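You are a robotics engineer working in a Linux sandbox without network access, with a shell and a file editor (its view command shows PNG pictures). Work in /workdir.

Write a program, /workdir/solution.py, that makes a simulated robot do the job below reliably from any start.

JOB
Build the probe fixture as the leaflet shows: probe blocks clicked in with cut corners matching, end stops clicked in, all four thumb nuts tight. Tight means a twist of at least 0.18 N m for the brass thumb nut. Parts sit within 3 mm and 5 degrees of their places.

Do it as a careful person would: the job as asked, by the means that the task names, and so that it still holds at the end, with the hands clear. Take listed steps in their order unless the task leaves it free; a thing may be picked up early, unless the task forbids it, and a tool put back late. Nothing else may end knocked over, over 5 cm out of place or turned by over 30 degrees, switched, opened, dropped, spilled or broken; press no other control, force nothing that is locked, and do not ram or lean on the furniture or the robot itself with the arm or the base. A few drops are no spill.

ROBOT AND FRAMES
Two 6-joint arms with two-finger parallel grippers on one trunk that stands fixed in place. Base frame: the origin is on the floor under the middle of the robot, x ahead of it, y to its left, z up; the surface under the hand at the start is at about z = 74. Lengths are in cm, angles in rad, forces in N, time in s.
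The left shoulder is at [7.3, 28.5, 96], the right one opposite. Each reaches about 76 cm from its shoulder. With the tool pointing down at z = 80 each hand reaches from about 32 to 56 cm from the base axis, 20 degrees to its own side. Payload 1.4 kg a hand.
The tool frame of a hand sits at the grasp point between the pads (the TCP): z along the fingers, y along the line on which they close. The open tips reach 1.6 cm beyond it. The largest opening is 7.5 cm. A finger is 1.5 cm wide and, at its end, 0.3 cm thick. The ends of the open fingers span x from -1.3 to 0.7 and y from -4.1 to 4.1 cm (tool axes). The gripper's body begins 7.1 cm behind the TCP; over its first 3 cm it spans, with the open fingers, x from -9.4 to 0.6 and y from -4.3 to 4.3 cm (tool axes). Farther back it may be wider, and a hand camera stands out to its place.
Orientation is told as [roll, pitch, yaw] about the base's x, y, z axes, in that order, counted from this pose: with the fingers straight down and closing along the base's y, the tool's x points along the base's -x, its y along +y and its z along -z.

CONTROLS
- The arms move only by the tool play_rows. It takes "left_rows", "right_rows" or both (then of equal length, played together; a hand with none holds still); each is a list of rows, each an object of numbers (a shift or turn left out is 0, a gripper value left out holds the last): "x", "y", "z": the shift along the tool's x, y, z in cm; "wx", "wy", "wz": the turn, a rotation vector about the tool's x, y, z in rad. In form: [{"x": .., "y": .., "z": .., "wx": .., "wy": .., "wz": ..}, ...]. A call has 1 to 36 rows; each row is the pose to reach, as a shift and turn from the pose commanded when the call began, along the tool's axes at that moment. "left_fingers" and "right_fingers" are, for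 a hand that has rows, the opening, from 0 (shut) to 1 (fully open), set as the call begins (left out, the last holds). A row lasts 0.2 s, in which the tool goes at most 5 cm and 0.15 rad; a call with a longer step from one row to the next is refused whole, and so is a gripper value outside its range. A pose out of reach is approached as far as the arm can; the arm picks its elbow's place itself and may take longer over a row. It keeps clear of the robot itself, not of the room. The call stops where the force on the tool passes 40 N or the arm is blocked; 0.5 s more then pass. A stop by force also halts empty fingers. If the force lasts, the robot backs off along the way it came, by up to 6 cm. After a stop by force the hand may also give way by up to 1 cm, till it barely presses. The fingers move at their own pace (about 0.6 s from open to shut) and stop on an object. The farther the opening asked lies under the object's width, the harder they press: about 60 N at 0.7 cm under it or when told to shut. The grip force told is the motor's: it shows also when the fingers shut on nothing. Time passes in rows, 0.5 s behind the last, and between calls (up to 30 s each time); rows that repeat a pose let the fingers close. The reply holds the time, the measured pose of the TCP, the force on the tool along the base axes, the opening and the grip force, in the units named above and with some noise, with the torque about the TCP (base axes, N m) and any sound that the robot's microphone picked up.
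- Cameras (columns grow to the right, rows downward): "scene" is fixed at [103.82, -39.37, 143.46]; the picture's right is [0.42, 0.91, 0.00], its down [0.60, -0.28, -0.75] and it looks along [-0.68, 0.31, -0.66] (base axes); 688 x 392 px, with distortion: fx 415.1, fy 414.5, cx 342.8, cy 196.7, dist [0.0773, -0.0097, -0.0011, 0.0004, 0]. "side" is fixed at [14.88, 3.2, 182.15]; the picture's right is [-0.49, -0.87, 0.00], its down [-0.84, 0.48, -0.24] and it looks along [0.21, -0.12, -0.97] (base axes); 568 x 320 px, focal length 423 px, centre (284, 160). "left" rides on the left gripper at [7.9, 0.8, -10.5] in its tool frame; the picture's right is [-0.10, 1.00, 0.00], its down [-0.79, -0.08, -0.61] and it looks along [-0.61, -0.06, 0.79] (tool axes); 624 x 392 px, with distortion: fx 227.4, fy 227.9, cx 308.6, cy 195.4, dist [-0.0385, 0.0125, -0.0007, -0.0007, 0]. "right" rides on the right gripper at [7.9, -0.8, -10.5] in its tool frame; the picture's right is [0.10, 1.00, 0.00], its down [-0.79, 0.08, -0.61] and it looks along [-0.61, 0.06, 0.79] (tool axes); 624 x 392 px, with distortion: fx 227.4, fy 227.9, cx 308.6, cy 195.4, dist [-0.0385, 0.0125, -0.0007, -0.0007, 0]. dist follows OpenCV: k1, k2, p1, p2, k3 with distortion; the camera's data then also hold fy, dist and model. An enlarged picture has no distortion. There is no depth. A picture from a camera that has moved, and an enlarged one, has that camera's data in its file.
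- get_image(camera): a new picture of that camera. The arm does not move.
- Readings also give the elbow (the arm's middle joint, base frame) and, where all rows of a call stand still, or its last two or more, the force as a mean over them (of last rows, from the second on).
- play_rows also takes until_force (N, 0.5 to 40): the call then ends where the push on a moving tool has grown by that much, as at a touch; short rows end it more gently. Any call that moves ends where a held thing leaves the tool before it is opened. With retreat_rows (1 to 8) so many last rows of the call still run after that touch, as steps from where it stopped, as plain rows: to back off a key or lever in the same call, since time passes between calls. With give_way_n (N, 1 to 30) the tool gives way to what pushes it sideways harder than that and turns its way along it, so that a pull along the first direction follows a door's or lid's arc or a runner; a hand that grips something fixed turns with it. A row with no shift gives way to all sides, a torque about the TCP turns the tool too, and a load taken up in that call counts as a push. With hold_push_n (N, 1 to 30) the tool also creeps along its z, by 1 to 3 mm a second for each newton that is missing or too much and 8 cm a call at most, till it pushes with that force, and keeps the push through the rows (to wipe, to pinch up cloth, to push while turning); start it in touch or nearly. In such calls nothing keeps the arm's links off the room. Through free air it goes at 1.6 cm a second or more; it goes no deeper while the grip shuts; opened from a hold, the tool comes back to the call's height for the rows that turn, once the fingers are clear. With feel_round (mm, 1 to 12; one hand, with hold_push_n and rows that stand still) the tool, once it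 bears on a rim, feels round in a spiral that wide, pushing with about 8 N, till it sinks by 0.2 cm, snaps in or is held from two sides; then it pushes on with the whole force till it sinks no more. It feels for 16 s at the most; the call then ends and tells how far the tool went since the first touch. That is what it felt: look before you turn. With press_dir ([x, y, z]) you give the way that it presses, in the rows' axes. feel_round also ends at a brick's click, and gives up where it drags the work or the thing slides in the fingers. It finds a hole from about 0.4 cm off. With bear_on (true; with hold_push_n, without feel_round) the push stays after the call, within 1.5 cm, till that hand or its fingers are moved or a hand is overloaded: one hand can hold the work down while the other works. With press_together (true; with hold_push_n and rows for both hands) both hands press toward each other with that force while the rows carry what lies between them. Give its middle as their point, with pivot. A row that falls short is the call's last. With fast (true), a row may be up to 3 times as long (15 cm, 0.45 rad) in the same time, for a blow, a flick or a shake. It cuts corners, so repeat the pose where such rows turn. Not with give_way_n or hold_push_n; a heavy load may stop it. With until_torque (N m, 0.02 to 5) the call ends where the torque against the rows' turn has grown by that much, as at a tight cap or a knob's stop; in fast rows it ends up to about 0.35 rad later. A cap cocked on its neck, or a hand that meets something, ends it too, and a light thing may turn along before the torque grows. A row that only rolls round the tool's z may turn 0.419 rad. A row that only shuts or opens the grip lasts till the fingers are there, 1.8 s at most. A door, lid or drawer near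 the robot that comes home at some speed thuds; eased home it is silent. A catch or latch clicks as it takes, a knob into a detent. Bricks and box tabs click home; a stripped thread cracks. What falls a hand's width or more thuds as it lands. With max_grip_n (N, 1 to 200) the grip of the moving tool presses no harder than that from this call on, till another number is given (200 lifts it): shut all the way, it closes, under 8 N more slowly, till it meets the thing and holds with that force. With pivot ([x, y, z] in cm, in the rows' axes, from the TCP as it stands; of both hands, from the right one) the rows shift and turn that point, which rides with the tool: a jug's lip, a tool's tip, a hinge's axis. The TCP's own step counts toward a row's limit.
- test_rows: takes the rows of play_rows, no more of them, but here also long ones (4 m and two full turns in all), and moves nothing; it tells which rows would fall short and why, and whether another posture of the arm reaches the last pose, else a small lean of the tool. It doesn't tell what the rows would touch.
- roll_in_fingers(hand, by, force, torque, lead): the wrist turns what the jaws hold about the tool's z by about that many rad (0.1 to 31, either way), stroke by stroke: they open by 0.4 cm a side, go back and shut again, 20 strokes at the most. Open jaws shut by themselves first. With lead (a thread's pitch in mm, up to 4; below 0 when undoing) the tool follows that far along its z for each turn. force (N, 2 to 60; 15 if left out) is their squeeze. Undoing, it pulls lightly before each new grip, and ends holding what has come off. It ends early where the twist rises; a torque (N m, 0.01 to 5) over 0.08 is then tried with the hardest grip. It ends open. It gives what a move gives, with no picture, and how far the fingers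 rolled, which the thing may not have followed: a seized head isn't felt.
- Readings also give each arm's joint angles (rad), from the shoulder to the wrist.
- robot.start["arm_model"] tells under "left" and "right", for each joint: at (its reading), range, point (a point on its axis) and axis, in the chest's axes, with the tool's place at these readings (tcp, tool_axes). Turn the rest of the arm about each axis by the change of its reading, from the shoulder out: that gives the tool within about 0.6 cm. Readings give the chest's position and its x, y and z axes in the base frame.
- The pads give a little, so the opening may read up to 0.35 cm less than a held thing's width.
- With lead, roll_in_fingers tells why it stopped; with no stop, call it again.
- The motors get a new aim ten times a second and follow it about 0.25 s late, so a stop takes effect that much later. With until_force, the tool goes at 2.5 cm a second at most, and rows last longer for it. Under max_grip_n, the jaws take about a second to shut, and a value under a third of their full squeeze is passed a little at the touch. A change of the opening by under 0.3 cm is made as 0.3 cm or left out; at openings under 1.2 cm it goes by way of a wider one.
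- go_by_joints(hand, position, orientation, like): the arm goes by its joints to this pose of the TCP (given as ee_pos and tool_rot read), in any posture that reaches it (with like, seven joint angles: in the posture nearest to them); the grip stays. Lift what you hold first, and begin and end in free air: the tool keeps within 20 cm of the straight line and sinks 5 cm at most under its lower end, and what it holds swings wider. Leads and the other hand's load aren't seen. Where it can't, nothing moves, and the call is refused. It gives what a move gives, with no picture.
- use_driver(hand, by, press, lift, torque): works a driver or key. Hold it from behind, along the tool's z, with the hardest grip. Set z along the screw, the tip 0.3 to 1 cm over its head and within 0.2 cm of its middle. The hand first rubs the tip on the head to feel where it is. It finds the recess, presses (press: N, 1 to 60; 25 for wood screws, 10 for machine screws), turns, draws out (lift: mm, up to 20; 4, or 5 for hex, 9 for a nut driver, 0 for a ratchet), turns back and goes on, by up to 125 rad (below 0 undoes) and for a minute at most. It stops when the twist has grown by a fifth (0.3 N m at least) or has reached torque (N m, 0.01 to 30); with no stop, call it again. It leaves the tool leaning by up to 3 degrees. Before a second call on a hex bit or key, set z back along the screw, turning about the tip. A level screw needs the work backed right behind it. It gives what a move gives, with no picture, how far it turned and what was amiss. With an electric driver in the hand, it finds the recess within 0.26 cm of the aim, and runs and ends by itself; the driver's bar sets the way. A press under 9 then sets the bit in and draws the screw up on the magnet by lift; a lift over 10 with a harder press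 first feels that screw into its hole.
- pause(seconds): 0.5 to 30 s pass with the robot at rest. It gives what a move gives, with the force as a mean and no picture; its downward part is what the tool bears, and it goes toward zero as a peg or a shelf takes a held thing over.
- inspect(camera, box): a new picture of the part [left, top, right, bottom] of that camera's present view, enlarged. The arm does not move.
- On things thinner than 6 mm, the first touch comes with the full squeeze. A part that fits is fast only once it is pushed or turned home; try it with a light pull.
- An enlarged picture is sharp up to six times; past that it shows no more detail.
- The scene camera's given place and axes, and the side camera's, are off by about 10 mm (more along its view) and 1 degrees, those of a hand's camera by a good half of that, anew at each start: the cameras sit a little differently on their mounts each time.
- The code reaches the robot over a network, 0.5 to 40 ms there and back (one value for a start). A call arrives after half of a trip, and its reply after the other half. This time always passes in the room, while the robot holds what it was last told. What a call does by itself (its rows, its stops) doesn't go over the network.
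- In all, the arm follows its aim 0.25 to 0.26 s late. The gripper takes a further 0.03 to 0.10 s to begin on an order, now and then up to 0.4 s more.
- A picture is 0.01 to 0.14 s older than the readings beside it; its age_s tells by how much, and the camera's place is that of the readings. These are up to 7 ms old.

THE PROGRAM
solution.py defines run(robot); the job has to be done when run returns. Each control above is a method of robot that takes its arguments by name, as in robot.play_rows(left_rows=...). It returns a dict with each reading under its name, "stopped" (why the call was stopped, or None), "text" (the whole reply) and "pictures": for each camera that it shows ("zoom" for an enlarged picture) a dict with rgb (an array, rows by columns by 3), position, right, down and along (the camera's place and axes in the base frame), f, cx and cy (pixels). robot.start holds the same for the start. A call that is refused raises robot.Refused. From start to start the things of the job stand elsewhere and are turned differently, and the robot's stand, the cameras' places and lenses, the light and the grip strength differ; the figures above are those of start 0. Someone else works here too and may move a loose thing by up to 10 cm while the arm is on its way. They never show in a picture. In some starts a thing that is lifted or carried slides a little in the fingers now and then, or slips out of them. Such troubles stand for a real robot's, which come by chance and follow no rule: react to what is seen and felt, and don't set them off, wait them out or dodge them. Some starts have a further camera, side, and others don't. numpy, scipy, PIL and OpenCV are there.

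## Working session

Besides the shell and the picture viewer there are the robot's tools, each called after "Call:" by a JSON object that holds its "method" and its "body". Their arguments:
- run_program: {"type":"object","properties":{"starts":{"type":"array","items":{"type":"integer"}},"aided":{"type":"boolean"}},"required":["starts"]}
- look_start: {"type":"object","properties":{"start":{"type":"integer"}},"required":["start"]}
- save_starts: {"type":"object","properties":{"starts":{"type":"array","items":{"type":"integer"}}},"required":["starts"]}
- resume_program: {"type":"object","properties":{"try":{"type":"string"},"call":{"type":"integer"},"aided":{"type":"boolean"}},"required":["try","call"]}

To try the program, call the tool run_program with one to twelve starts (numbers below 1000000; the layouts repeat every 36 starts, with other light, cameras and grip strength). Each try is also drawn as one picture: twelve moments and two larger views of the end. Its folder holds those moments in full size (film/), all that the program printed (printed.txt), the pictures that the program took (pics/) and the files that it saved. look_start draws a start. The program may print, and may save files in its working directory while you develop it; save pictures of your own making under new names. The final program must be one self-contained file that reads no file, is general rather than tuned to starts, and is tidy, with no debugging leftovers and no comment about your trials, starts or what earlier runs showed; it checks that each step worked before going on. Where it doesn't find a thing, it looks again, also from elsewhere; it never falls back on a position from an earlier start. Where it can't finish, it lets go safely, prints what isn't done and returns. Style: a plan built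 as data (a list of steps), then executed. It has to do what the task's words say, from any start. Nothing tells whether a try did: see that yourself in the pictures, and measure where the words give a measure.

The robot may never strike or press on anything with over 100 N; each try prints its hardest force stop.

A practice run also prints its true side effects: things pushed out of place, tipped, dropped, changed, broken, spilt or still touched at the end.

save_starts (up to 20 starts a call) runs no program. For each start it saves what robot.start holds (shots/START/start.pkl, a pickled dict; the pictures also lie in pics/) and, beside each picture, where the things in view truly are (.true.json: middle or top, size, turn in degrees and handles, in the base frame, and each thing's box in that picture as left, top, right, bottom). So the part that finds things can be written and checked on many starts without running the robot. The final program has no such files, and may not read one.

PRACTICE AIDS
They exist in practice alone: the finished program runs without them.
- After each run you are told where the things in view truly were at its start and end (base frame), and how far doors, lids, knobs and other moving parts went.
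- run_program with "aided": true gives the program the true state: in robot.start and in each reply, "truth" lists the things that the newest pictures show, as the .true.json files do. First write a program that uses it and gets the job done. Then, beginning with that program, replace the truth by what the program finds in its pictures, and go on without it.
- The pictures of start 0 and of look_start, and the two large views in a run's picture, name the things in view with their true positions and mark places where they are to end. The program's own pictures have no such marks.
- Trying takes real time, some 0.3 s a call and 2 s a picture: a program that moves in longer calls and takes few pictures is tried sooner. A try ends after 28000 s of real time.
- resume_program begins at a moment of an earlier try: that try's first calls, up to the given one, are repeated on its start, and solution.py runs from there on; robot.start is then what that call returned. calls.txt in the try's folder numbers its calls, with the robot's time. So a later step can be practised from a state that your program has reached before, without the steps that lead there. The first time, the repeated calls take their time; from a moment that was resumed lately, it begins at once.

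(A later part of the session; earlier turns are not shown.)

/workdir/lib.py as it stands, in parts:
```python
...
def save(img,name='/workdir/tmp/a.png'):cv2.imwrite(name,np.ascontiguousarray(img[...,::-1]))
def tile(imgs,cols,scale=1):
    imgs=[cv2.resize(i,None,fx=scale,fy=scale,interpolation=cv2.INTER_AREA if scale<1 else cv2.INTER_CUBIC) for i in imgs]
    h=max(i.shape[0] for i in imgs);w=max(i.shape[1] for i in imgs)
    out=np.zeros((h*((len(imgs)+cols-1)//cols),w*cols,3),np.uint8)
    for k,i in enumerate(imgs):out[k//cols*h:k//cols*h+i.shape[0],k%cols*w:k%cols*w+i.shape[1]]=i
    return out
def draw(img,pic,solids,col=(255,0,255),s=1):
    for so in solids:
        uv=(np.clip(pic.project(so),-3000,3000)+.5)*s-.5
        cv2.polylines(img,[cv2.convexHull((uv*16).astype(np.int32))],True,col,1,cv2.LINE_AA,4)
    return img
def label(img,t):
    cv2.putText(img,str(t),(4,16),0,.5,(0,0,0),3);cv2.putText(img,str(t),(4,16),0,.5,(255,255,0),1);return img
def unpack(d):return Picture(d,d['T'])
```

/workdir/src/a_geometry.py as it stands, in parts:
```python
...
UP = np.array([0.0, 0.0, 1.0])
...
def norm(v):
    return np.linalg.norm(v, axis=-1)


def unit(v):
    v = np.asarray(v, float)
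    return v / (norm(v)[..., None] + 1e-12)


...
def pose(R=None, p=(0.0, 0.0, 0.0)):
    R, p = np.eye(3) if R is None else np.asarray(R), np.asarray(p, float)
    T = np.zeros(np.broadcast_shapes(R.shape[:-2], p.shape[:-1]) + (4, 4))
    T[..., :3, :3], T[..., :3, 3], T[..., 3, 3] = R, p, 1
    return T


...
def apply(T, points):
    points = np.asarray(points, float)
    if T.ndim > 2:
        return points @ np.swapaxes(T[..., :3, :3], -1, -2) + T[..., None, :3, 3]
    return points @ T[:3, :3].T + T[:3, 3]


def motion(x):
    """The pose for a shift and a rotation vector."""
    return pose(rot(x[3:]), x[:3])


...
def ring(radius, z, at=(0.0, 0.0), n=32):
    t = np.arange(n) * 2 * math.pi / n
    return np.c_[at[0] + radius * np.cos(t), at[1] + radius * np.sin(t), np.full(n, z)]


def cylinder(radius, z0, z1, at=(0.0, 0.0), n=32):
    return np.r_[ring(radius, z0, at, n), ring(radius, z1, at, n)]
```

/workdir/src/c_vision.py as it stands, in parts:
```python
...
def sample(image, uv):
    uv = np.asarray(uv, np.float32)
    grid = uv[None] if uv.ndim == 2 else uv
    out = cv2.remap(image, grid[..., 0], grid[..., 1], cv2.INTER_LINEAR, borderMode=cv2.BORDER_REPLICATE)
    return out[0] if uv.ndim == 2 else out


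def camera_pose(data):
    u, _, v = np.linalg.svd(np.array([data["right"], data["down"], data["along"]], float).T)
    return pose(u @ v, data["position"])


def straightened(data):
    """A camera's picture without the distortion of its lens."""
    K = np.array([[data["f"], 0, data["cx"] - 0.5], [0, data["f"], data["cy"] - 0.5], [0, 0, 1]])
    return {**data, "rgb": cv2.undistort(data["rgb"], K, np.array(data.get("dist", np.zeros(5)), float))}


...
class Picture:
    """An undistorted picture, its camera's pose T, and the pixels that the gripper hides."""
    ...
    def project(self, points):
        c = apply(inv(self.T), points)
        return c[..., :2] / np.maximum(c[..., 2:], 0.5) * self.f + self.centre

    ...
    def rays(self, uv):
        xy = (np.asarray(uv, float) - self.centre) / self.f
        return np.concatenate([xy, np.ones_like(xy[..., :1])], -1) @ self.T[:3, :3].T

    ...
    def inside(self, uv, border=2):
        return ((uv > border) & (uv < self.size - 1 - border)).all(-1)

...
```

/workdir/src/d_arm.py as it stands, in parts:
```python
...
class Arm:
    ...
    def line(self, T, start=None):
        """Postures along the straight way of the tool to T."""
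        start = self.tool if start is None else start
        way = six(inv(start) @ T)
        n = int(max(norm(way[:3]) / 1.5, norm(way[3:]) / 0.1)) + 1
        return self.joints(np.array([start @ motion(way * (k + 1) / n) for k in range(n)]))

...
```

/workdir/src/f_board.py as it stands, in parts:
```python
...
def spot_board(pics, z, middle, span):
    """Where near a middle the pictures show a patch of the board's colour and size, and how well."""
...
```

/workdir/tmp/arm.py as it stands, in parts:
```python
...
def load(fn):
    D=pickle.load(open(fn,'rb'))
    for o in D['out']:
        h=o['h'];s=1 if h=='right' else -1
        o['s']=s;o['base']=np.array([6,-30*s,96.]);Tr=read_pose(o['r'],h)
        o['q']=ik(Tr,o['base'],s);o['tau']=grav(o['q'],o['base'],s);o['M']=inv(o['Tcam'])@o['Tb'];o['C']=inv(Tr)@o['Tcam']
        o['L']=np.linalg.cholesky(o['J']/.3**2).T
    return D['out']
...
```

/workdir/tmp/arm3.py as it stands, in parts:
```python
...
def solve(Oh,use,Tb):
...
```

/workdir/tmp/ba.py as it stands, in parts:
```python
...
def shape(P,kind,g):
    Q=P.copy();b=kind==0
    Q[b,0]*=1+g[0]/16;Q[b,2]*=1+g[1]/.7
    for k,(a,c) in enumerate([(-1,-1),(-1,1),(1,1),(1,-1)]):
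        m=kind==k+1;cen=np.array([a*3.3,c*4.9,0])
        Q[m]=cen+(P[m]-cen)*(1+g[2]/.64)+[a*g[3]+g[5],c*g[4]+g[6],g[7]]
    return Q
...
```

View /workdir/tmp/a.png

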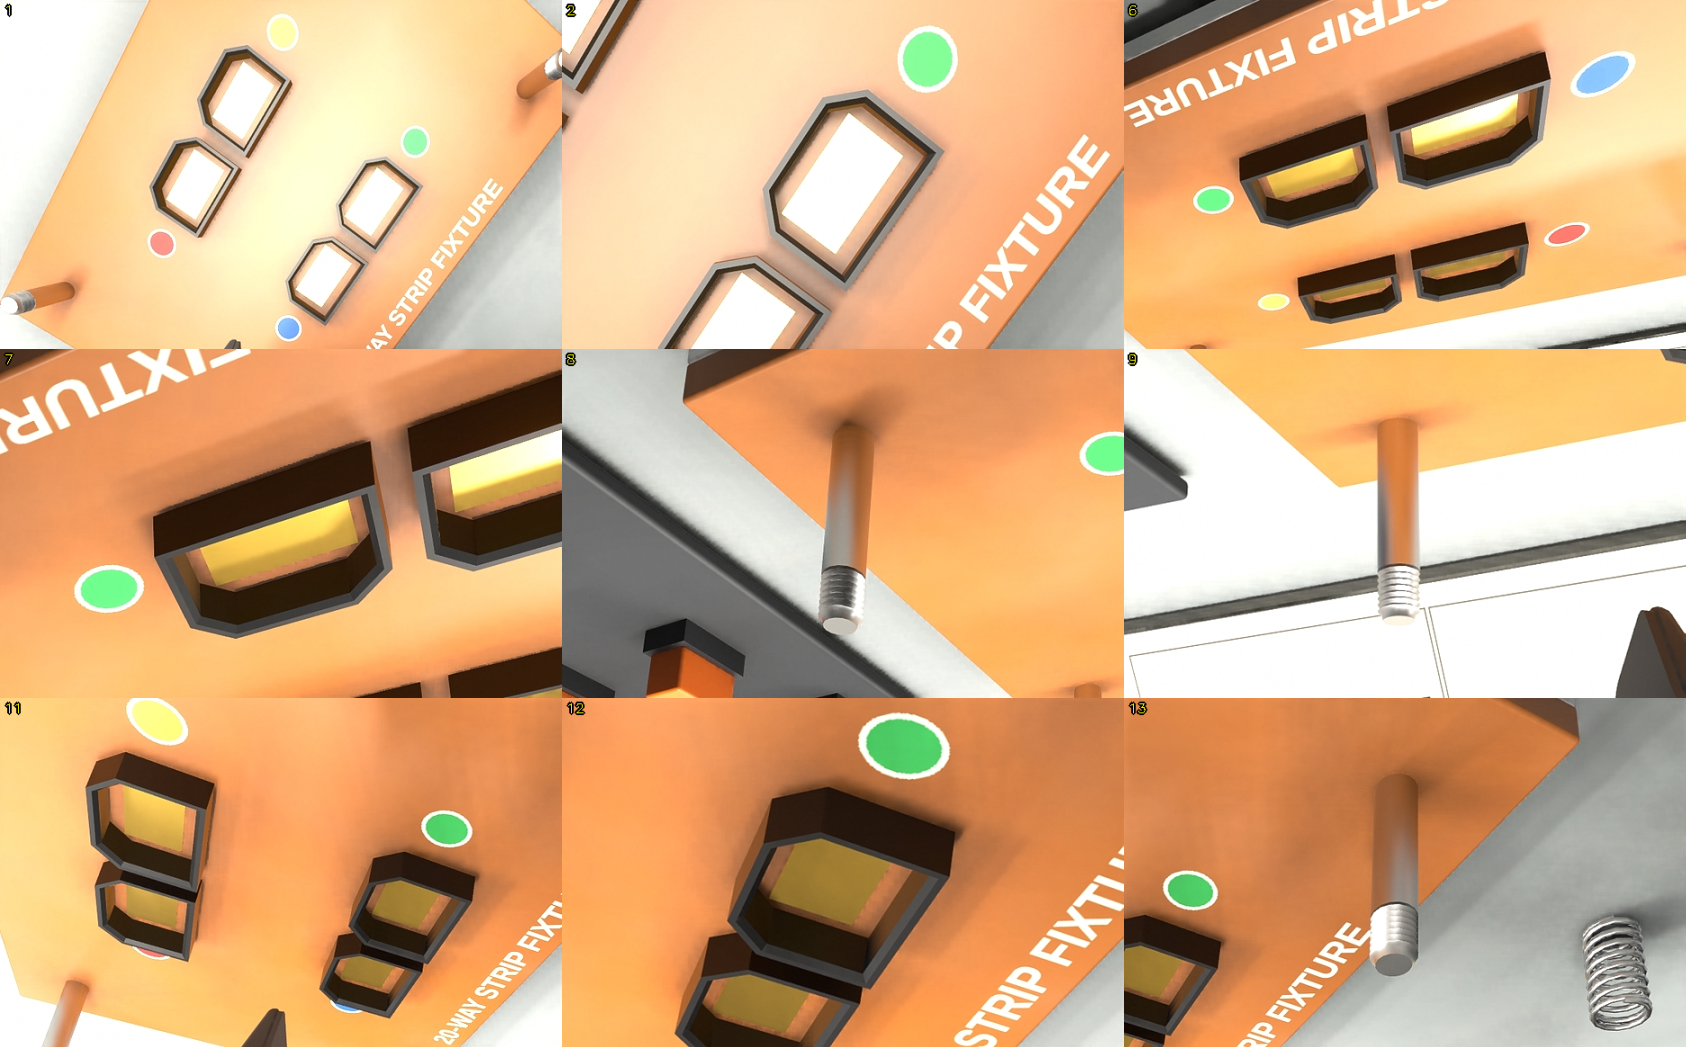

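```bash
cd /workdir && cat >> lib.py <<'E'
def tri(obs):
    A=np.zeros((3,3));b=np.zeros(3);L=[]
    for p,uv in obs:
        d=unit(p.rays(uv));P=np.eye(3)-np.outer(d,d);A+=P;b+=P@p.T[:3,3];L.append((P,p.T[:3,3]))
    X=np.linalg.solve(A,b);return X,round(max(norm(P@(X-o)) for P,o in L),3)
E
rm -f tmp/a.png; OMP_NUM_THREADS=1 python3 - <<'E'
exec(open('lib.py').read())
M=[unpack(m) for m in pickle.load(open('runs/013_start21/meas.pkl','rb'))]
O={2:(562,0),7:(0,349),12:(562,698),8:(562,349),13:(1124,698),9:(1124,349)}
def U(i,p):return M[i],(np.array(p)-O[i])/.9
A=[(943,152),(845,288),(773,231),(763,188),(822,96),(868,90)];B=[(155,557),(376,484),(391,568),(357,604),(237,638),(190,625)];C=[(951,875),(867,988),(752,957),(728,920),(765,842),(823,830)]
for a,b,c in zip(A,B,C):print(*tri([U(2,a),U(7,b),U(12,c)]))
print('bottom',*tri([U(7,(153,516)),U(12,(955,832))]))
print('post',*tri([U(8,(840,626)),U(13,(1393,964))]))
def post(at):return [cylinder(.4,1.6,5.3,at),cylinder(.4,5.3,6.3,at),ring(.3,6.4,at)]
ims=[]
for i in (8,9,13,14,18,19,28,29):
    im=cv2.resize(M[i].rgb,None,fx=1,fy=1);draw(im,M[i],post((-5.8,-9.2))+post((5.8,9.2)));ims.append(im[:,130:500])
save(tile(ims,4,1.1))
E
```

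```text
[-4.56 -3.63  2.51] 0.028
[-4.52 -0.29  2.51] 0.03
[-2.62 -0.31  2.56] 0.075
[-2.   -0.93  2.52] 0.006
[-1.99 -3.    2.5 ] 0.025
[-2.66 -3.64  2.48] 0.009
bottom [-4.57 -3.64  1.74] 0.0
post [-5.74 -9.17  5.72] 0.007
```

View /workdir/tmp/a.png

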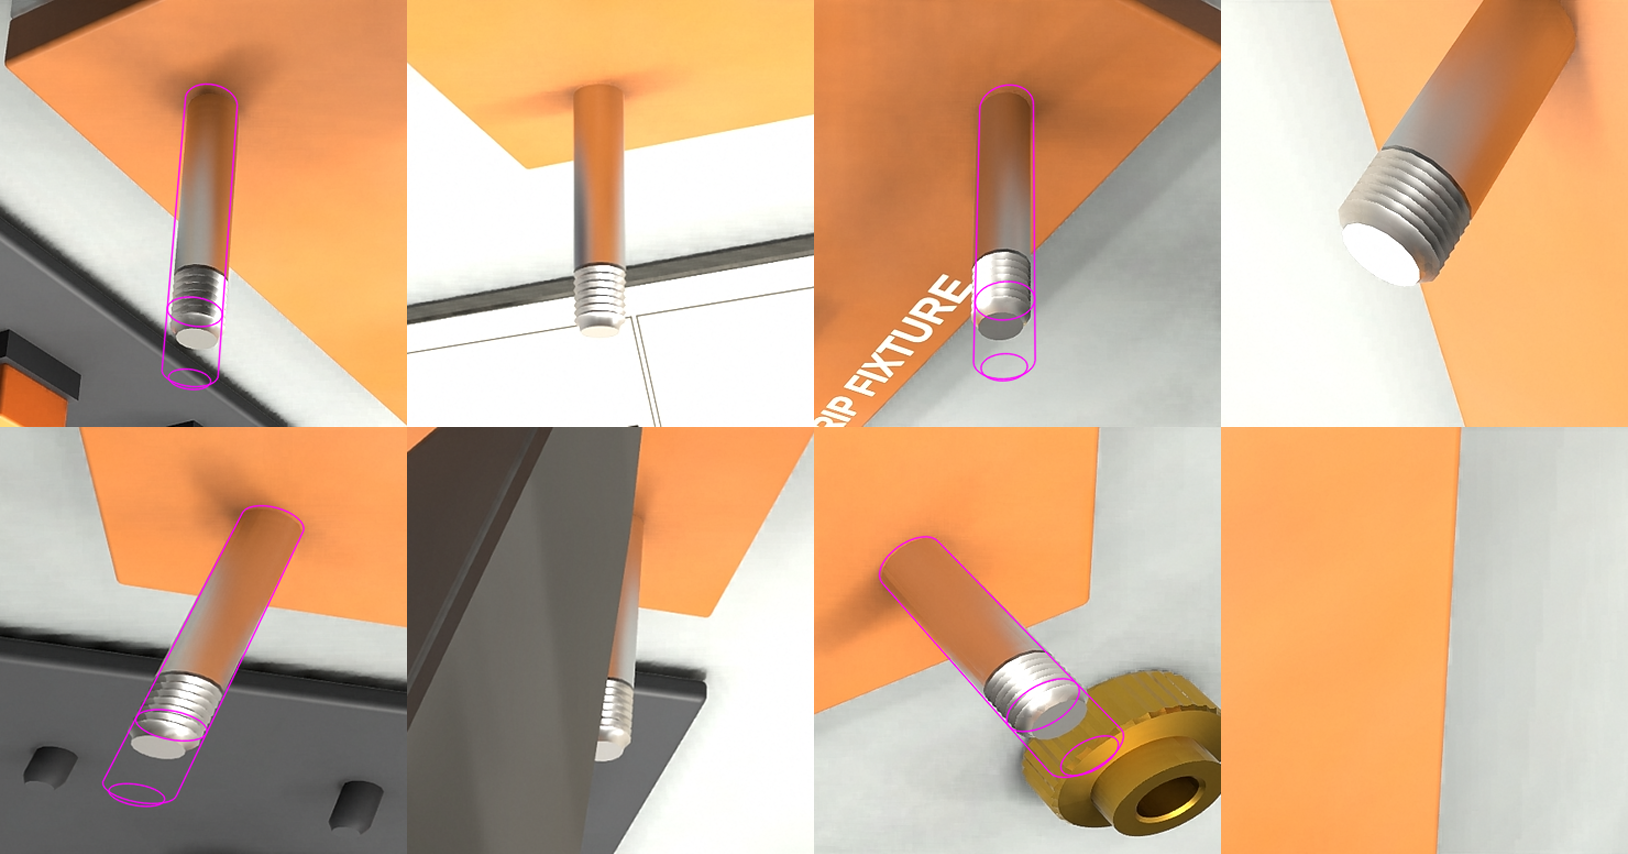

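```bash
cd /workdir && rm -f tmp/a.png; OMP_NUM_THREADS=1 python3 - <<'E'
exec(open('lib.py').read())
M=[unpack(m) for m in pickle.load(open('runs/013_start21/meas.pkl','rb'))]
def ortho(p,z,x0,x1,y0,y1,s):
    xs=np.arange(x1,x0,-1/s);ys=np.arange(y1,y0,-1/s)
    g=np.stack(np.meshgrid(xs,ys,[z],indexing='ij'),-1)[:,:,0];im=sample(p.rgb,p.project(g)).copy();im[~p.inside(p.project(g))]=0
    for x in range(int(x0)//2*2,int(x1),2):
        cv2.line(im,(0,int((x1-x)*s)),(6,int((x1-x)*s)),(0,255,255));cv2.putText(im,str(x),(6,int((x1-x)*s)+4),0,.35,(255,0,255))
    for y in range(int(y0)//2*2,int(y1),2):
        cv2.line(im,(int((y1-y)*s),0),(int((y1-y)*s),6),(0,255,255));cv2.putText(im,str(-y),(int((y1-y)*s)-7,16),0,.35,(255,0,255))
    return im
save(tile([ortho(M[30],.7,-16,13,-40,-8,24),tile([label(M[i].rgb.copy(),i) for i in (38,42)],1)],2))
E
```

```text
(no output)
```

View /workdir/tmp/a.png

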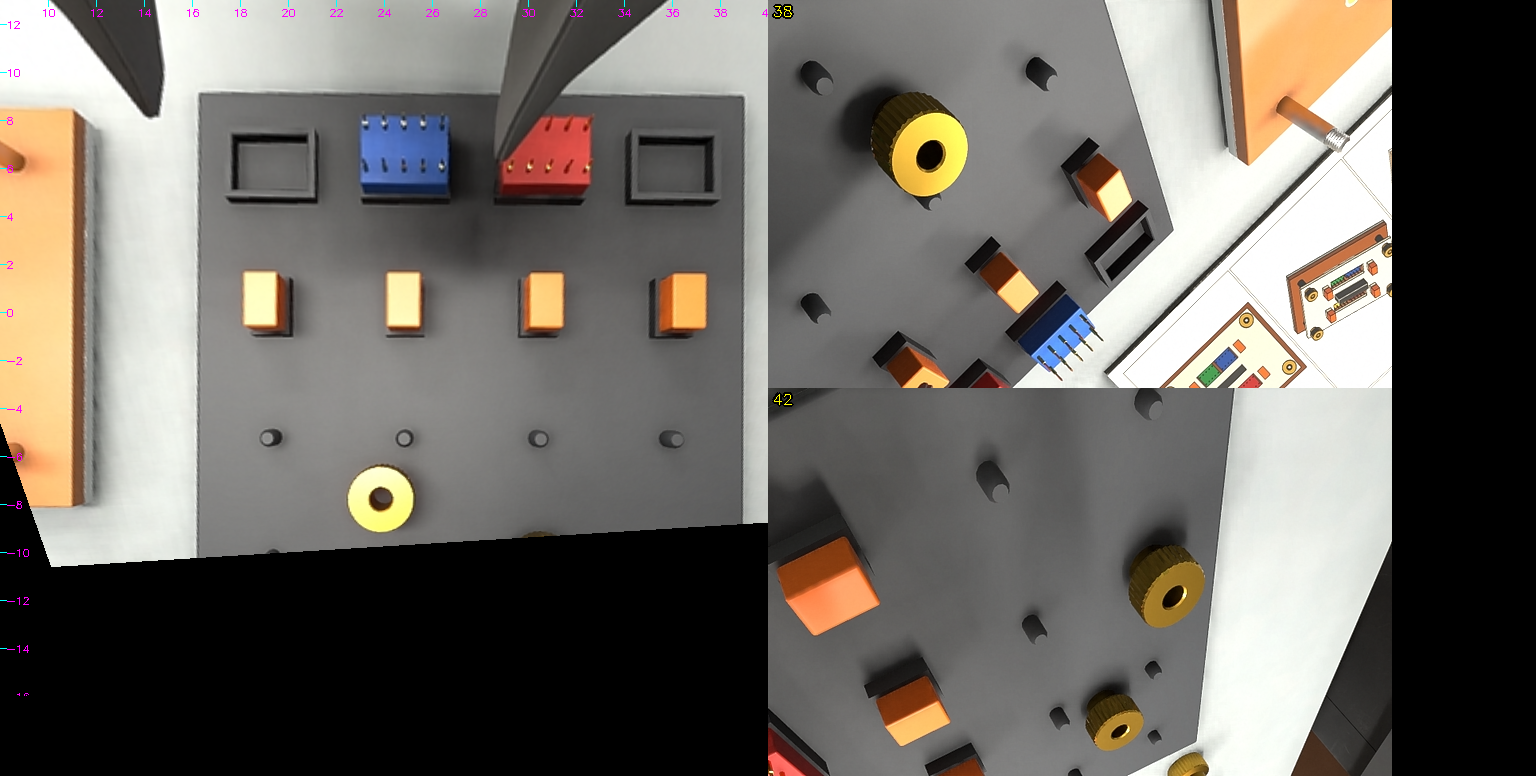

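```bash
cd /workdir && rm -f tmp/a.png; OMP_NUM_THREADS=1 python3 - <<'E'
exec(open('lib.py').read())
D=pickle.load(open('runs/008_start2/calib.pkl','rb'))['data']
print(len(D),[(i,d['zoom']['rgb'].shape[:2]) for i,d in enumerate(D)][:3])
save(tile([label(D[i]['zoom']['rgb'].copy(),i) for i in (0,1,2,3,5,6,7,8,13,14,15,12)],4,.85))
E
```

```text
19 [(0, (388, 624)), (1, (388, 624)), (2, (388, 624))]
```

View /workdir/tmp/a.png

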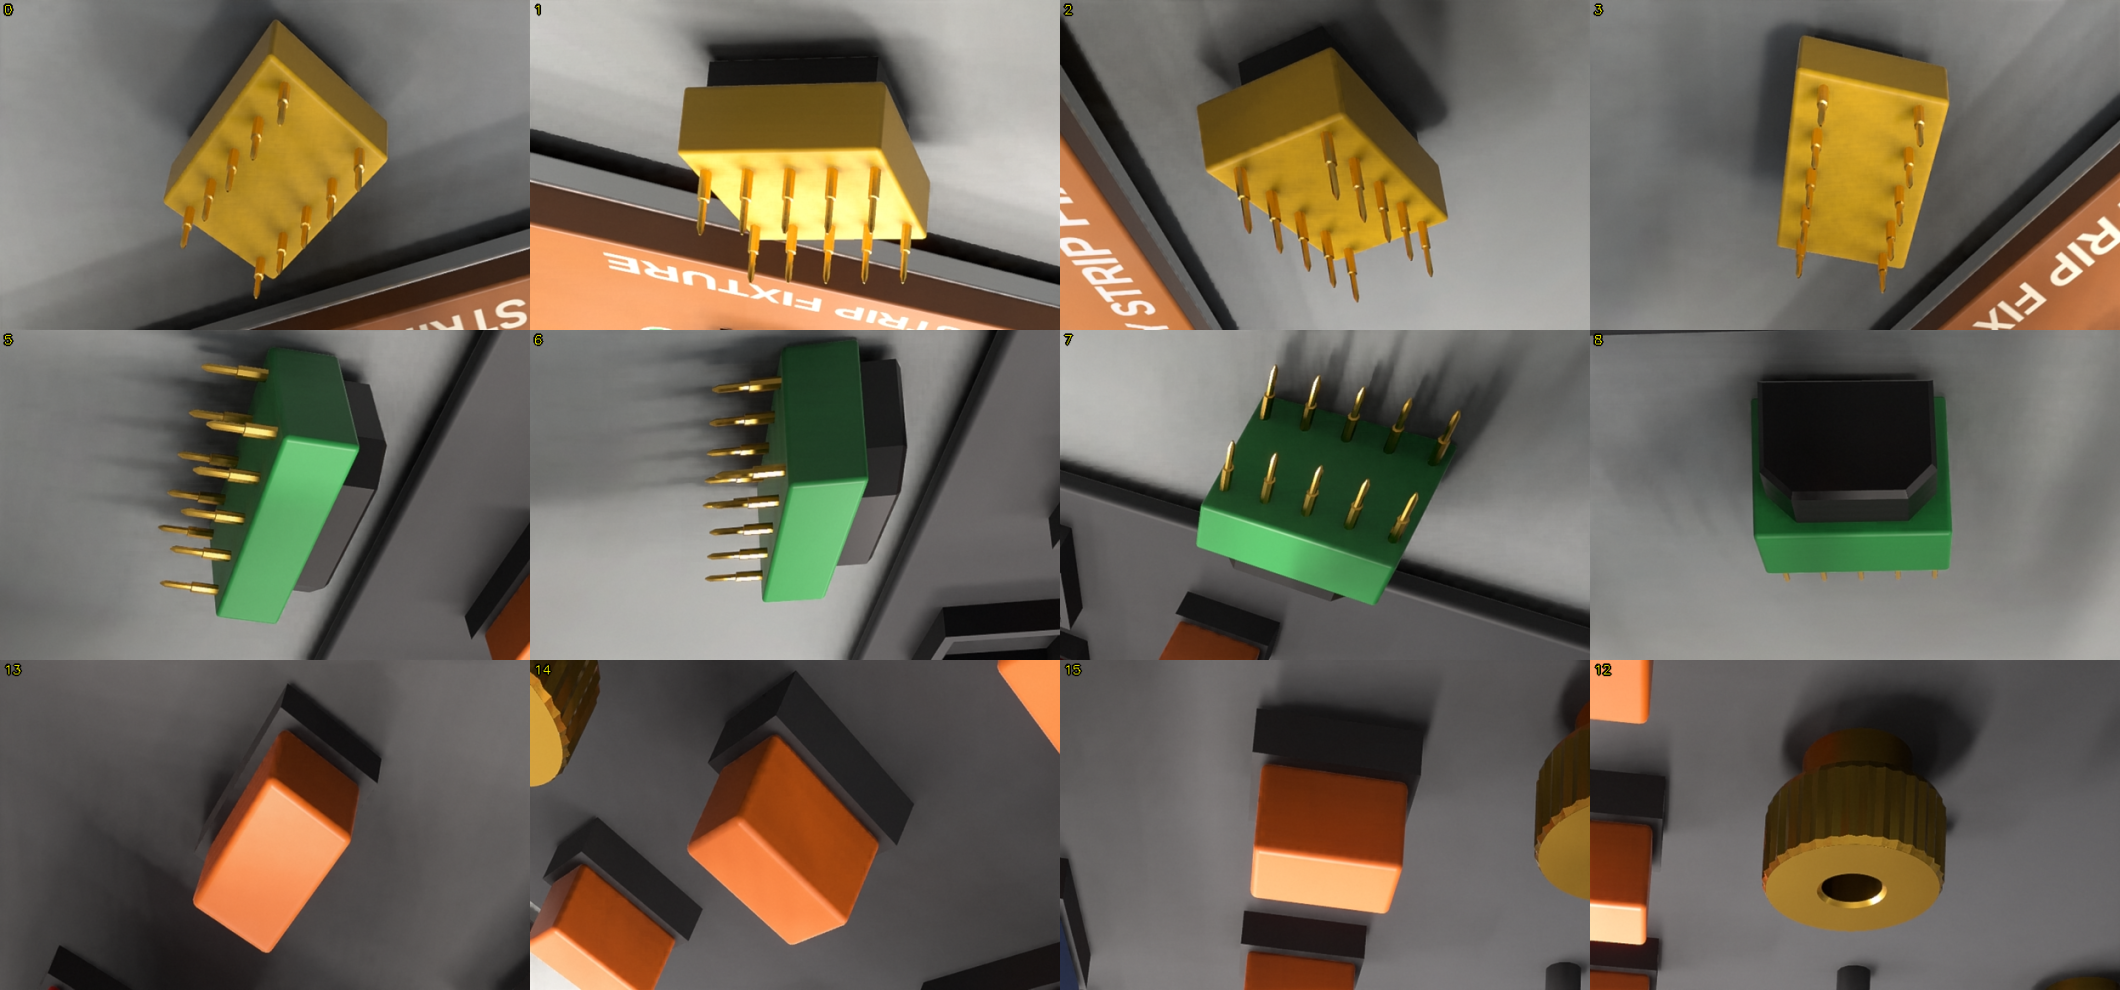

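```bash
cd /workdir && rm -f tmp/a.png; OMP_NUM_THREADS=1 python3 - <<'E'
exec(open('lib.py').read())
from scipy.optimize import least_squares
D=pickle.load(open('runs/008_start2/calib.pkl','rb'))['data']
order=(0,1,2,3,5,6,7,8,13,14,15,12)
def solve(obs,g0):
    names=list(g0);P={i:Picture(D[i]['zoom'],np.eye(4)) for i in obs}
    def uv(i,p):k=order.index(i);return (np.array(p,float)-[530*(k%4),330*(k//4)])/.85
    x0=list(g0.values())
    for i,o in obs.items():
        X=np.array([eval(a,dict(g0)) for a,b in o],float);U=np.array([(uv(i,b)-P[i].centre)/P[i].f for a,b in o])
        ok,r,t=cv2.solvePnP(X,U,np.eye(3),None,flags=cv2.SOLVEPNP_SQPNP);x0+=[*t.ravel(),*r.ravel()]
    def res(x):
        g=dict(zip(names,x));out=[]
        for k,(i,o) in enumerate(obs.items()):
            T=motion(x[len(names)+6*k:][:6]);out.append((P[i].project(apply(T,[eval(a,g) for a,b in o]))-[uv(i,b) for a,b in o]).ravel())
        return np.concatenate(out)
    s=least_squares(res,x0,loss='soft_l1');print({n:round(float(v),2) for n,v in zip(names,s.x)},res(s.x).std())
o8=[('-fx+e,-fy+e,0',(1762,381)),('-fx+e,fy-e,0',(1931,380)),('fx-c,fy,f',(1937,496)),('fx,fy-c,f',(1909,520)),('fx,-fy+c,f',(1793,521)),('fx-c,-fy,f',(1764,496)),
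('fx-e,fy-c-.4*e,0',(1907,489)),('fx-e,-fy+c+.4*e,0',(1795,490)),('-1.3,-1.7,f',(1751,398)),('-1.3,1.7,f',(1946,396)),('1.3,1.7,f',(1953,534)),('1.3,-1.7,f',(1752,536)),('1.3,-1.7,b',(1766,574)),('1.3,1.7,b',(1950,571)),('px,-2*pp,3',(1787,581)),('px,2*pp,3',(1935,578))]
o1=[('-1.3,-1.7,f',(685,86)),('-1.3,1.7,f',(886,82)),('-1.3,-1.7,b',(677,153)),('-1.3,1.7,b',(882,150)),('1.3,1.7,b',(927,239)),('1.3,-1.7,b',(747,241)),('1.3,1.7,f',(931,183)),('-fx,-fy,e',(710,62)),('-fx,fy,e',(878,57)),
('-px,-2*pp,b',(706,172)),('-px,2*pp,b',(876,170)),('-px,-2*pp,3',(703,235)),('-px,2*pp,3',(873,231)),('px,-2*pp,3',(752,283)),('px,2*pp,3',(904,284))]
solve({8:o8,1:o1},dict(fx=1.,fy=1.4,e=.1,c=.5,f=.8,b=1.9,px=.9,pp=.65))
o14=[('-.65,-1.05,2',(743,817)),('-.65,1.05,2',(849,923)),('.65,1.05,2',(792,946)),('.65,-1.05,2',(686,850)),('-.65,-1.05,f',(775,731)),('-.65,1.05,f',(880,845)),('-a,-b,t',(776,710)),('-a,b,t',(897,845)),('a,-b,t',(709,762)),('-a,-b,u',(796,672)),('-a,b,u',(913,804))]
o15=[('-.65,-1.05,2',(1252,849)),('-.65,1.05,2',(1403,864)),('.65,1.05,2',(1388,914)),('.65,-1.05,2',(1250,896)),('-.65,-1.05,f',(1262,764)),('-.65,1.05,f',(1408,781)),('-a,-b,t',(1253,751)),('-a,b,t',(1421,773)),('-a,-b,u',(1258,707)),('-a,b,u',(1423,730))]
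solve({14:o14,15:o15},dict(f=.7,a=.8,b=1.2,t=.6,u=0))
# nut: pose from the top face, then read heights
p=Picture(D[12]['zoom'],camera_pose(D[12]['zoom']))
def uv(q):return (np.array(q,float)-[1590,660])/.85
d=2.6*p.f/(185/.85)/norm(p.rays(uv((1854,886))))**0;c=p.T[:3,3]+p.rays(uv((1854,886)))*d
im=p.rgb.copy();T=pose(None,c-UP*2)
draw(im,p,[apply(T,s) for s in (ring(1.3,2),ring(.42,2),ring(1.3,.8),ring(.8,0))])
ims=[im]+[label(D[i]['zoom']['rgb'].copy(),i) for i in (9,10,16,17,18)]
save(tile(ims,3,1))
E
```

```text
{'fx': 1.01, 'fy': 1.56, 'e': 0.09, 'c': 0.47, 'f': 0.79, 'b': 1.93, 'px': 0.81, 'pp': 0.72} 5.064962202403004
{'f': 0.68, 'a': 0.78, 'b': 1.2, 't': 0.6, 'u': -0.09} 1.3581776298353536
```

View /workdir/tmp/a.png

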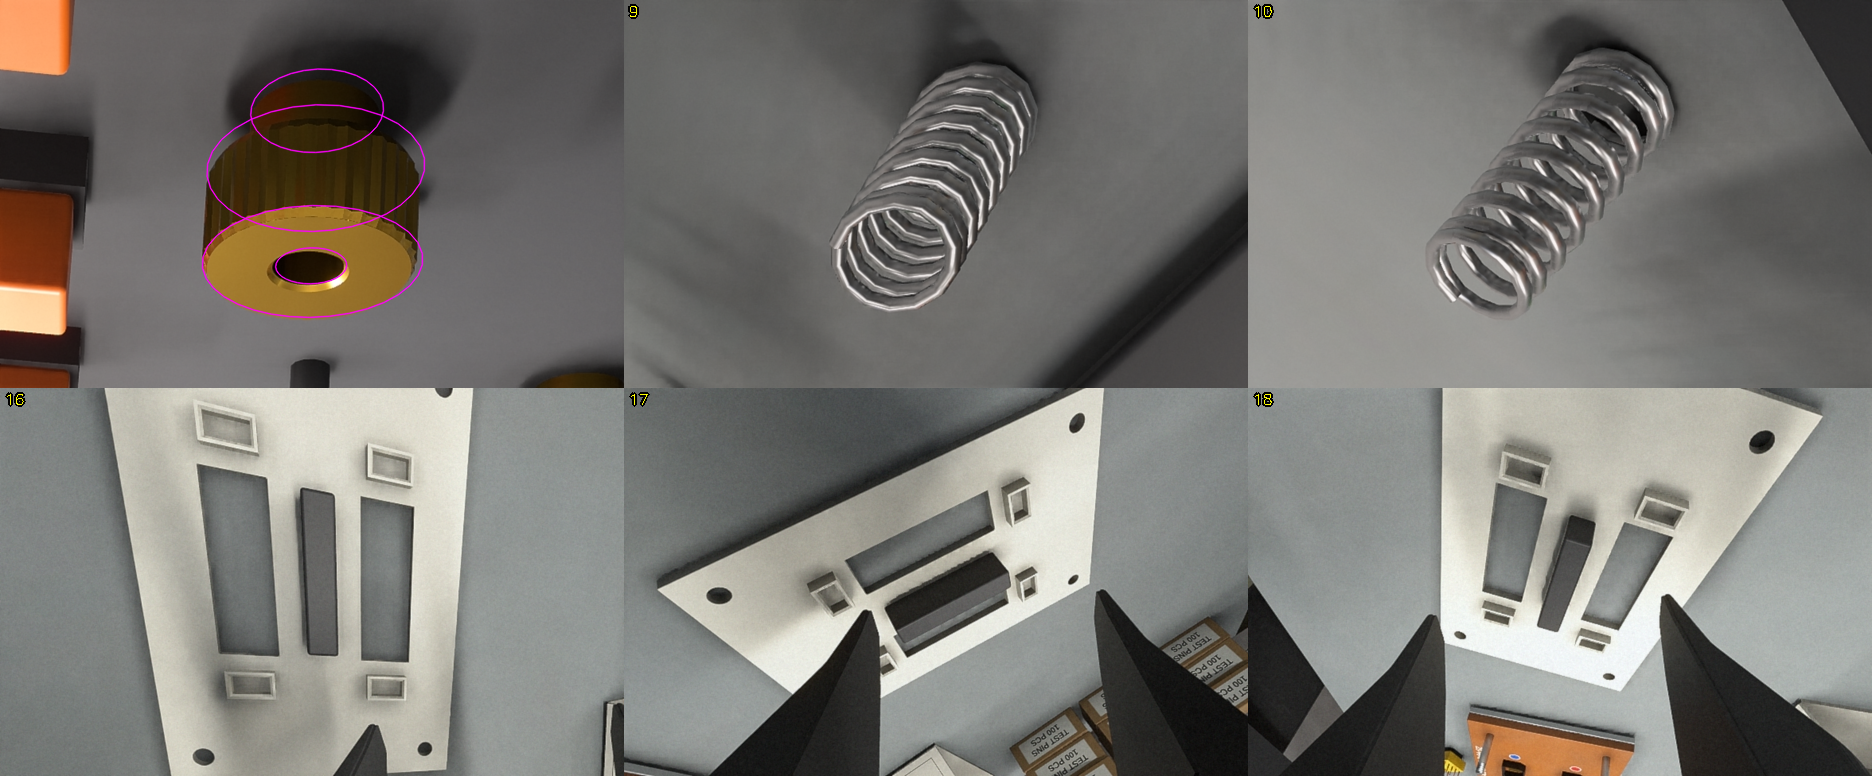

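```bash
cd /workdir && cat >> lib.py <<'E'
def solve_dims(obs,g0):
    """obs: list of (picture, [(expr, uv)])"""
    from scipy.optimize import least_squares
    names=list(g0);x0=list(g0.values())
    for p,o in obs:
        X=np.array([eval(a,dict(g0)) for a,b in o],float);U=np.array([(np.array(b)-p.centre)/p.f for a,b in o])
        ok,r,t=cv2.solvePnP(X,U,np.eye(3),None,flags=cv2.SOLVEPNP_SQPNP);x0+=[*t.ravel(),*r.ravel()]
    def res(x):
        g=dict(zip(names,x));out=[]
        for k,(p,o) in enumerate(obs):
            c=apply(motion(x[len(names)+6*k:][:6]),[eval(a,g) for a,b in o]);out.append((c[:,:2]/c[:,2:]*p.f+p.centre-[b for a,b in o]).ravel())
        return np.concatenate(out)
    s=least_squares(res,x0,loss='soft_l1');print({n:round(float(v),2) for n,v in zip(names,s.x)},res(s.x).std().round(2))
E
OMP_NUM_THREADS=1 python3 - <<'E'
exec(open('lib.py').read())
D=pickle.load(open('runs/008_start2/calib.pkl','rb'))['data']
P=lambda i:Picture(D[i]['zoom'],np.eye(4))
def O(o,org,s):return [(a,(np.array(b,float)-org)/s) for a,b in o]
o8=[('-fx+e,fy-e,0',(1762,381)),('-fx+e,-fy+e,0',(1931,380)),('fx-c,-fy,f',(1937,496)),('fx,-fy+c,f',(1909,520)),('fx,fy-c,f',(1793,521)),('fx-c,fy,f',(1764,496)),
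('fx-e,-fy+c+.4*e,0',(1907,489)),('fx-e,fy-c-.4*e,0',(1795,490)),('-1.3,1.7,f',(1751,398)),('-1.3,-1.7,f',(1946,396)),('1.3,-1.7,f',(1953,534)),('1.3,1.7,f',(1752,536)),('1.3,1.7,b',(1766,574)),('1.3,-1.7,b',(1950,571)),('px,2*pp,3',(1787,581)),('px,-2*pp,3',(1935,578))]
o1=[('-1.3,-1.7,f',(685,86)),('-1.3,1.7,f',(886,82)),('-1.3,-1.7,b',(677,153)),('-1.3,1.7,b',(882,150)),('1.3,1.7,b',(927,239)),('1.3,-1.7,b',(747,241)),('1.3,1.7,f',(931,183)),('-fx,-fy,e',(710,62)),('-fx,fy,e',(878,57)),
('-px,-2*pp,b',(706,172)),('-px,2*pp,b',(876,170)),('-px,-2*pp,3',(703,235)),('-px,2*pp,3',(873,231)),('px,-2*pp,3',(752,283)),('px,2*pp,3',(904,284))]
solve_dims([(P(8),O(o8,(1590,330),.85)),(P(1),O(o1,(530,0),.85))],dict(fx=1.,fy=1.4,e=.1,c=.5,f=.8,b=1.9,px=.9,pp=.65))
o16=[('-5.8,-9.2,t',(203,756)),('5.8,-9.2,t',(425,748)),('-w1,wy,t',(197,464)),('-w0,wy,t',(267,476)),('-w0,-wy,t',(279,655)),('-w1,-wy,t',(218,653)),('w0,wy,t',(361,496)),('w1,wy,t',(414,506)),('w1,-wy,t',(408,662)),('w0,-wy,t',(361,659)),
('-hx,hy,2.6',(301,488)),('hx,hy,2.6',(334,493)),('hx,-hy,2.6',(338,656)),('-hx,-hy,2.6',(307,655)),
('-cx-a,cy+b,p',(194,400)),('-cx+a,cy+b,p',(254,413)),('-cx+a,cy-b,p',(259,456)),('-cx-a,cy-b,p',(197,443)),('cx-a,cy+b,p',(367,444)),('cx+a,cy+b,p',(412,454)),('cx+a,cy-b,p',(412,489)),('cx-a,cy-b,p',(367,480)),
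('-cx-a,-cy+b,p',(224,670)),('-cx+a,-cy+b,p',(274,673)),('-cx+a,-cy-b,p',(276,699)),('-cx-a,-cy-b,p',(227,698)),('cx-a,-cy+b,p',(367,674)),('cx+a,-cy+b,p',(405,676)),('cx+a,-cy-b,p',(404,700)),('cx-a,-cy-b,p',(367,699)),('X,-Y,t',(446,770))]
o17=[('-X,-Y,t',(657,589)),('-X,-Y,0',(658,578)),('X,Y,t',(1089,583)),('-5.8,-9.2,t',(719,595)),('-5.8,9.2,t',(1077,423)),('5.8,9.2,t',(1073,579)),('-hx,-hy,2.6',(897,622)),('-hx,hy,2.6',(1009,571)),('-hx,-hy,t',(887,602)),('-hx,hy,t',(995,552)),
('-cx-a,-cy-b,p',(816,596)),('-cx-a,-cy+b,p',(841,583)),('-cx+a,-cy+b,p',(853,606)),('-cx+a,-cy-b,p',(829,617)),('-cx-a,cy-b,p',(1008,494)),('-cx-a,cy+b,p',(1029,485)),('-cx+a,cy+b,p',(1030,518)),('-cx+a,cy-b,p',(1011,526)),('-w1,-wy,t',(845,560)),('-w1,wy,t',(989,491)),('-w0,wy,t',(996,528)),('-w0,-wy,t',(863,593))]
fl=lambda o:[('np.array(['+a+'])*[1,-1,1]',b) for a,b in o]
g=dict(t=.5,X=7.3,Y=10.7,w0=1.8,w1=4.8,wy=4,hx=.6,hy=3.5,cx=3.3,cy=5.5,a=1.2,b=.8,p=1.1)
import builtins;builtins.np=np
for f1 in (list,fl):
  for f2 in (list,fl):solve_dims([(P(16),O(f1(o16),(0,388),1)),(P(17),O(f2(o17),(624,388),1))],g)
E
```

```text
{'fx': 1.05, 'fy': 1.46, 'e': 0.08, 'c': 0.48, 'f': 0.73, 'b': 1.89, 'px': 0.82, 'pp': 0.73} 1.82
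{'t': 0.66, 'X': 7.3, 'Y': 10.7, 'w0': 2.01, 'w1': 4.57, 'wy': 3.9, 'hx': 0.66, 'hy': 3.44, 'cx': 3.26, 'cy': 5.22, 'a': 1.03, 'b': 0.69, 'p': 1.37} 1.58
{'t': 3.63, 'X': 7.35, 'Y': 10.73, 'w0': 1.99, 'w1': 4.52, 'wy': 3.85, 'hx': 0.65, 'hy': 3.81, 'cx': 3.37, 'cy': 5.4, 'a': 1.07, 'b': 0.71, 'p': 3.0} 7.89
{'t': 0.94, 'X': 7.27, 'Y': 10.73, 'w0': 1.98, 'w1': 4.51, 'wy': 3.84, 'hx': 0.69, 'hy': 3.78, 'cx': 3.37, 'cy': 5.39, 'a': 1.07, 'b': 0.71, 'p': 1.59} 2.62
{'t': 4.04, 'X': 7.35, 'Y': 10.74, 'w0': 2.01, 'w1': 4.57, 'wy': 3.9, 'hx': 0.67, 'hy': 3.51, 'cx': 3.26, 'cy': 5.22, 'a': 1.03, 'b': 0.69, 'p': 3.33} 8.27
```

```bash
cd /workdir && OMP_NUM_THREADS=1 python3 - <<'E'
exec(open('lib.py').read())
B={}
for s in range(36):
    st=pickle.load(open(f'shots/{s}/start.pkl','rb'))
    pics=[Picture(straightened(v),camera_pose(v)) for k,v in st['pictures'].items()]
    b=spot_board(pics,75.6,(48,4),18)[0];B[s]=b
    T={}
    for f in glob.glob(f'shots/{s}/pics/*.true.json'):
        for t in json.load(open(f))['things']:T[tuple(t['centre'])]=t
    o=[];tl=[]
    for c,t in T.items():
        x,y=np.array(c[:2])-b
        if x>11.5 and y>-29 or y>14 and 'plate' not in t['name']:o.append(f"{t['name'].split()[-1]}({x:.0f},{y:.0f})")
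        if t['tilt']>4:tl.append(f"{t['name'].split()[-1][:3]}T{t['tilt']}z{c[2]-74:.1f}({x:.0f},{y:.0f})")
    print(s,len(T),*o,'|',*tl)
pickle.dump(B,open('tmp/boards.pkl','wb'))
E
```

```text
0 16 spring(17,-28) |
1 16 spring(14,-26) |
2 16 spring(14,-17) spring(15,-26) | bloT90z1.3(-1,-42)
3 16 | sprT90z0.7(8,-26) nutT6z1.8(-7,-27)
4 16 | sprT90z0.7(5,-39)
5 16 spring(22,-23) | stoT90z1.3(1,-32)
6 16 | stoT90z1.3(-1,-23)
7 16 spring(16,-24) | sprT90z0.7(-2,-13) bloT17z1.9(11,-30) bloT16z1.9(8,-13) stoT90z1.3(0,-16)
8 16 | sprT90z0.7(-14,-40) bloT17z1.9(0,-16)
9 16 spring(22,-26) | bloT90z1.3(-6,-14)
10 16 | bloT53z1.7(1,-12) nutT6z1.8(-5,-28)
11 16 |
12 16 spring(17,-27) |
13 16 spring(21,-29) | bloT22z2.0(11,-18)
14 16 spring(13,-25) | bloT28z1.8(-2,-14)
15 16 nut(-13,15) |
16 16 spring(22,-28) | nutT90z1.3(9,-12) stoT90z0.6(4,-12)
17 16 spring(15,-27) | bloT17z1.8(-1,-13)
18 16 |
19 16 | sprT90z0.7(1,-13)
20 16 |
21 16 spring(22,-27) spring(16,-26) | nutT180z1.0(-13,-11)
22 16 | bloT90z1.3(5,-13) nutT60z1.2(-5,-40)
23 16 | stoT90z1.3(4,-17)
24 16 | sprT90z0.7(10,-34)
25 16 spring(12,-26) spring(13,-22) | sprT90z0.7(12,-26)
26 16 spring(15,-28) spring(19,-28) | bloT90z1.3(4,-40) nutT90z1.3(-4,-40)
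27 16 nut(12,-9) | nutT6z1.8(-7,-36)
28 16 |
29 16 nut(13,-5) |
30 16 |
31 16 |
32 16 |
33 16 |
34 16 spring(12,-0) |
35 16 spring(24,-21) |
```

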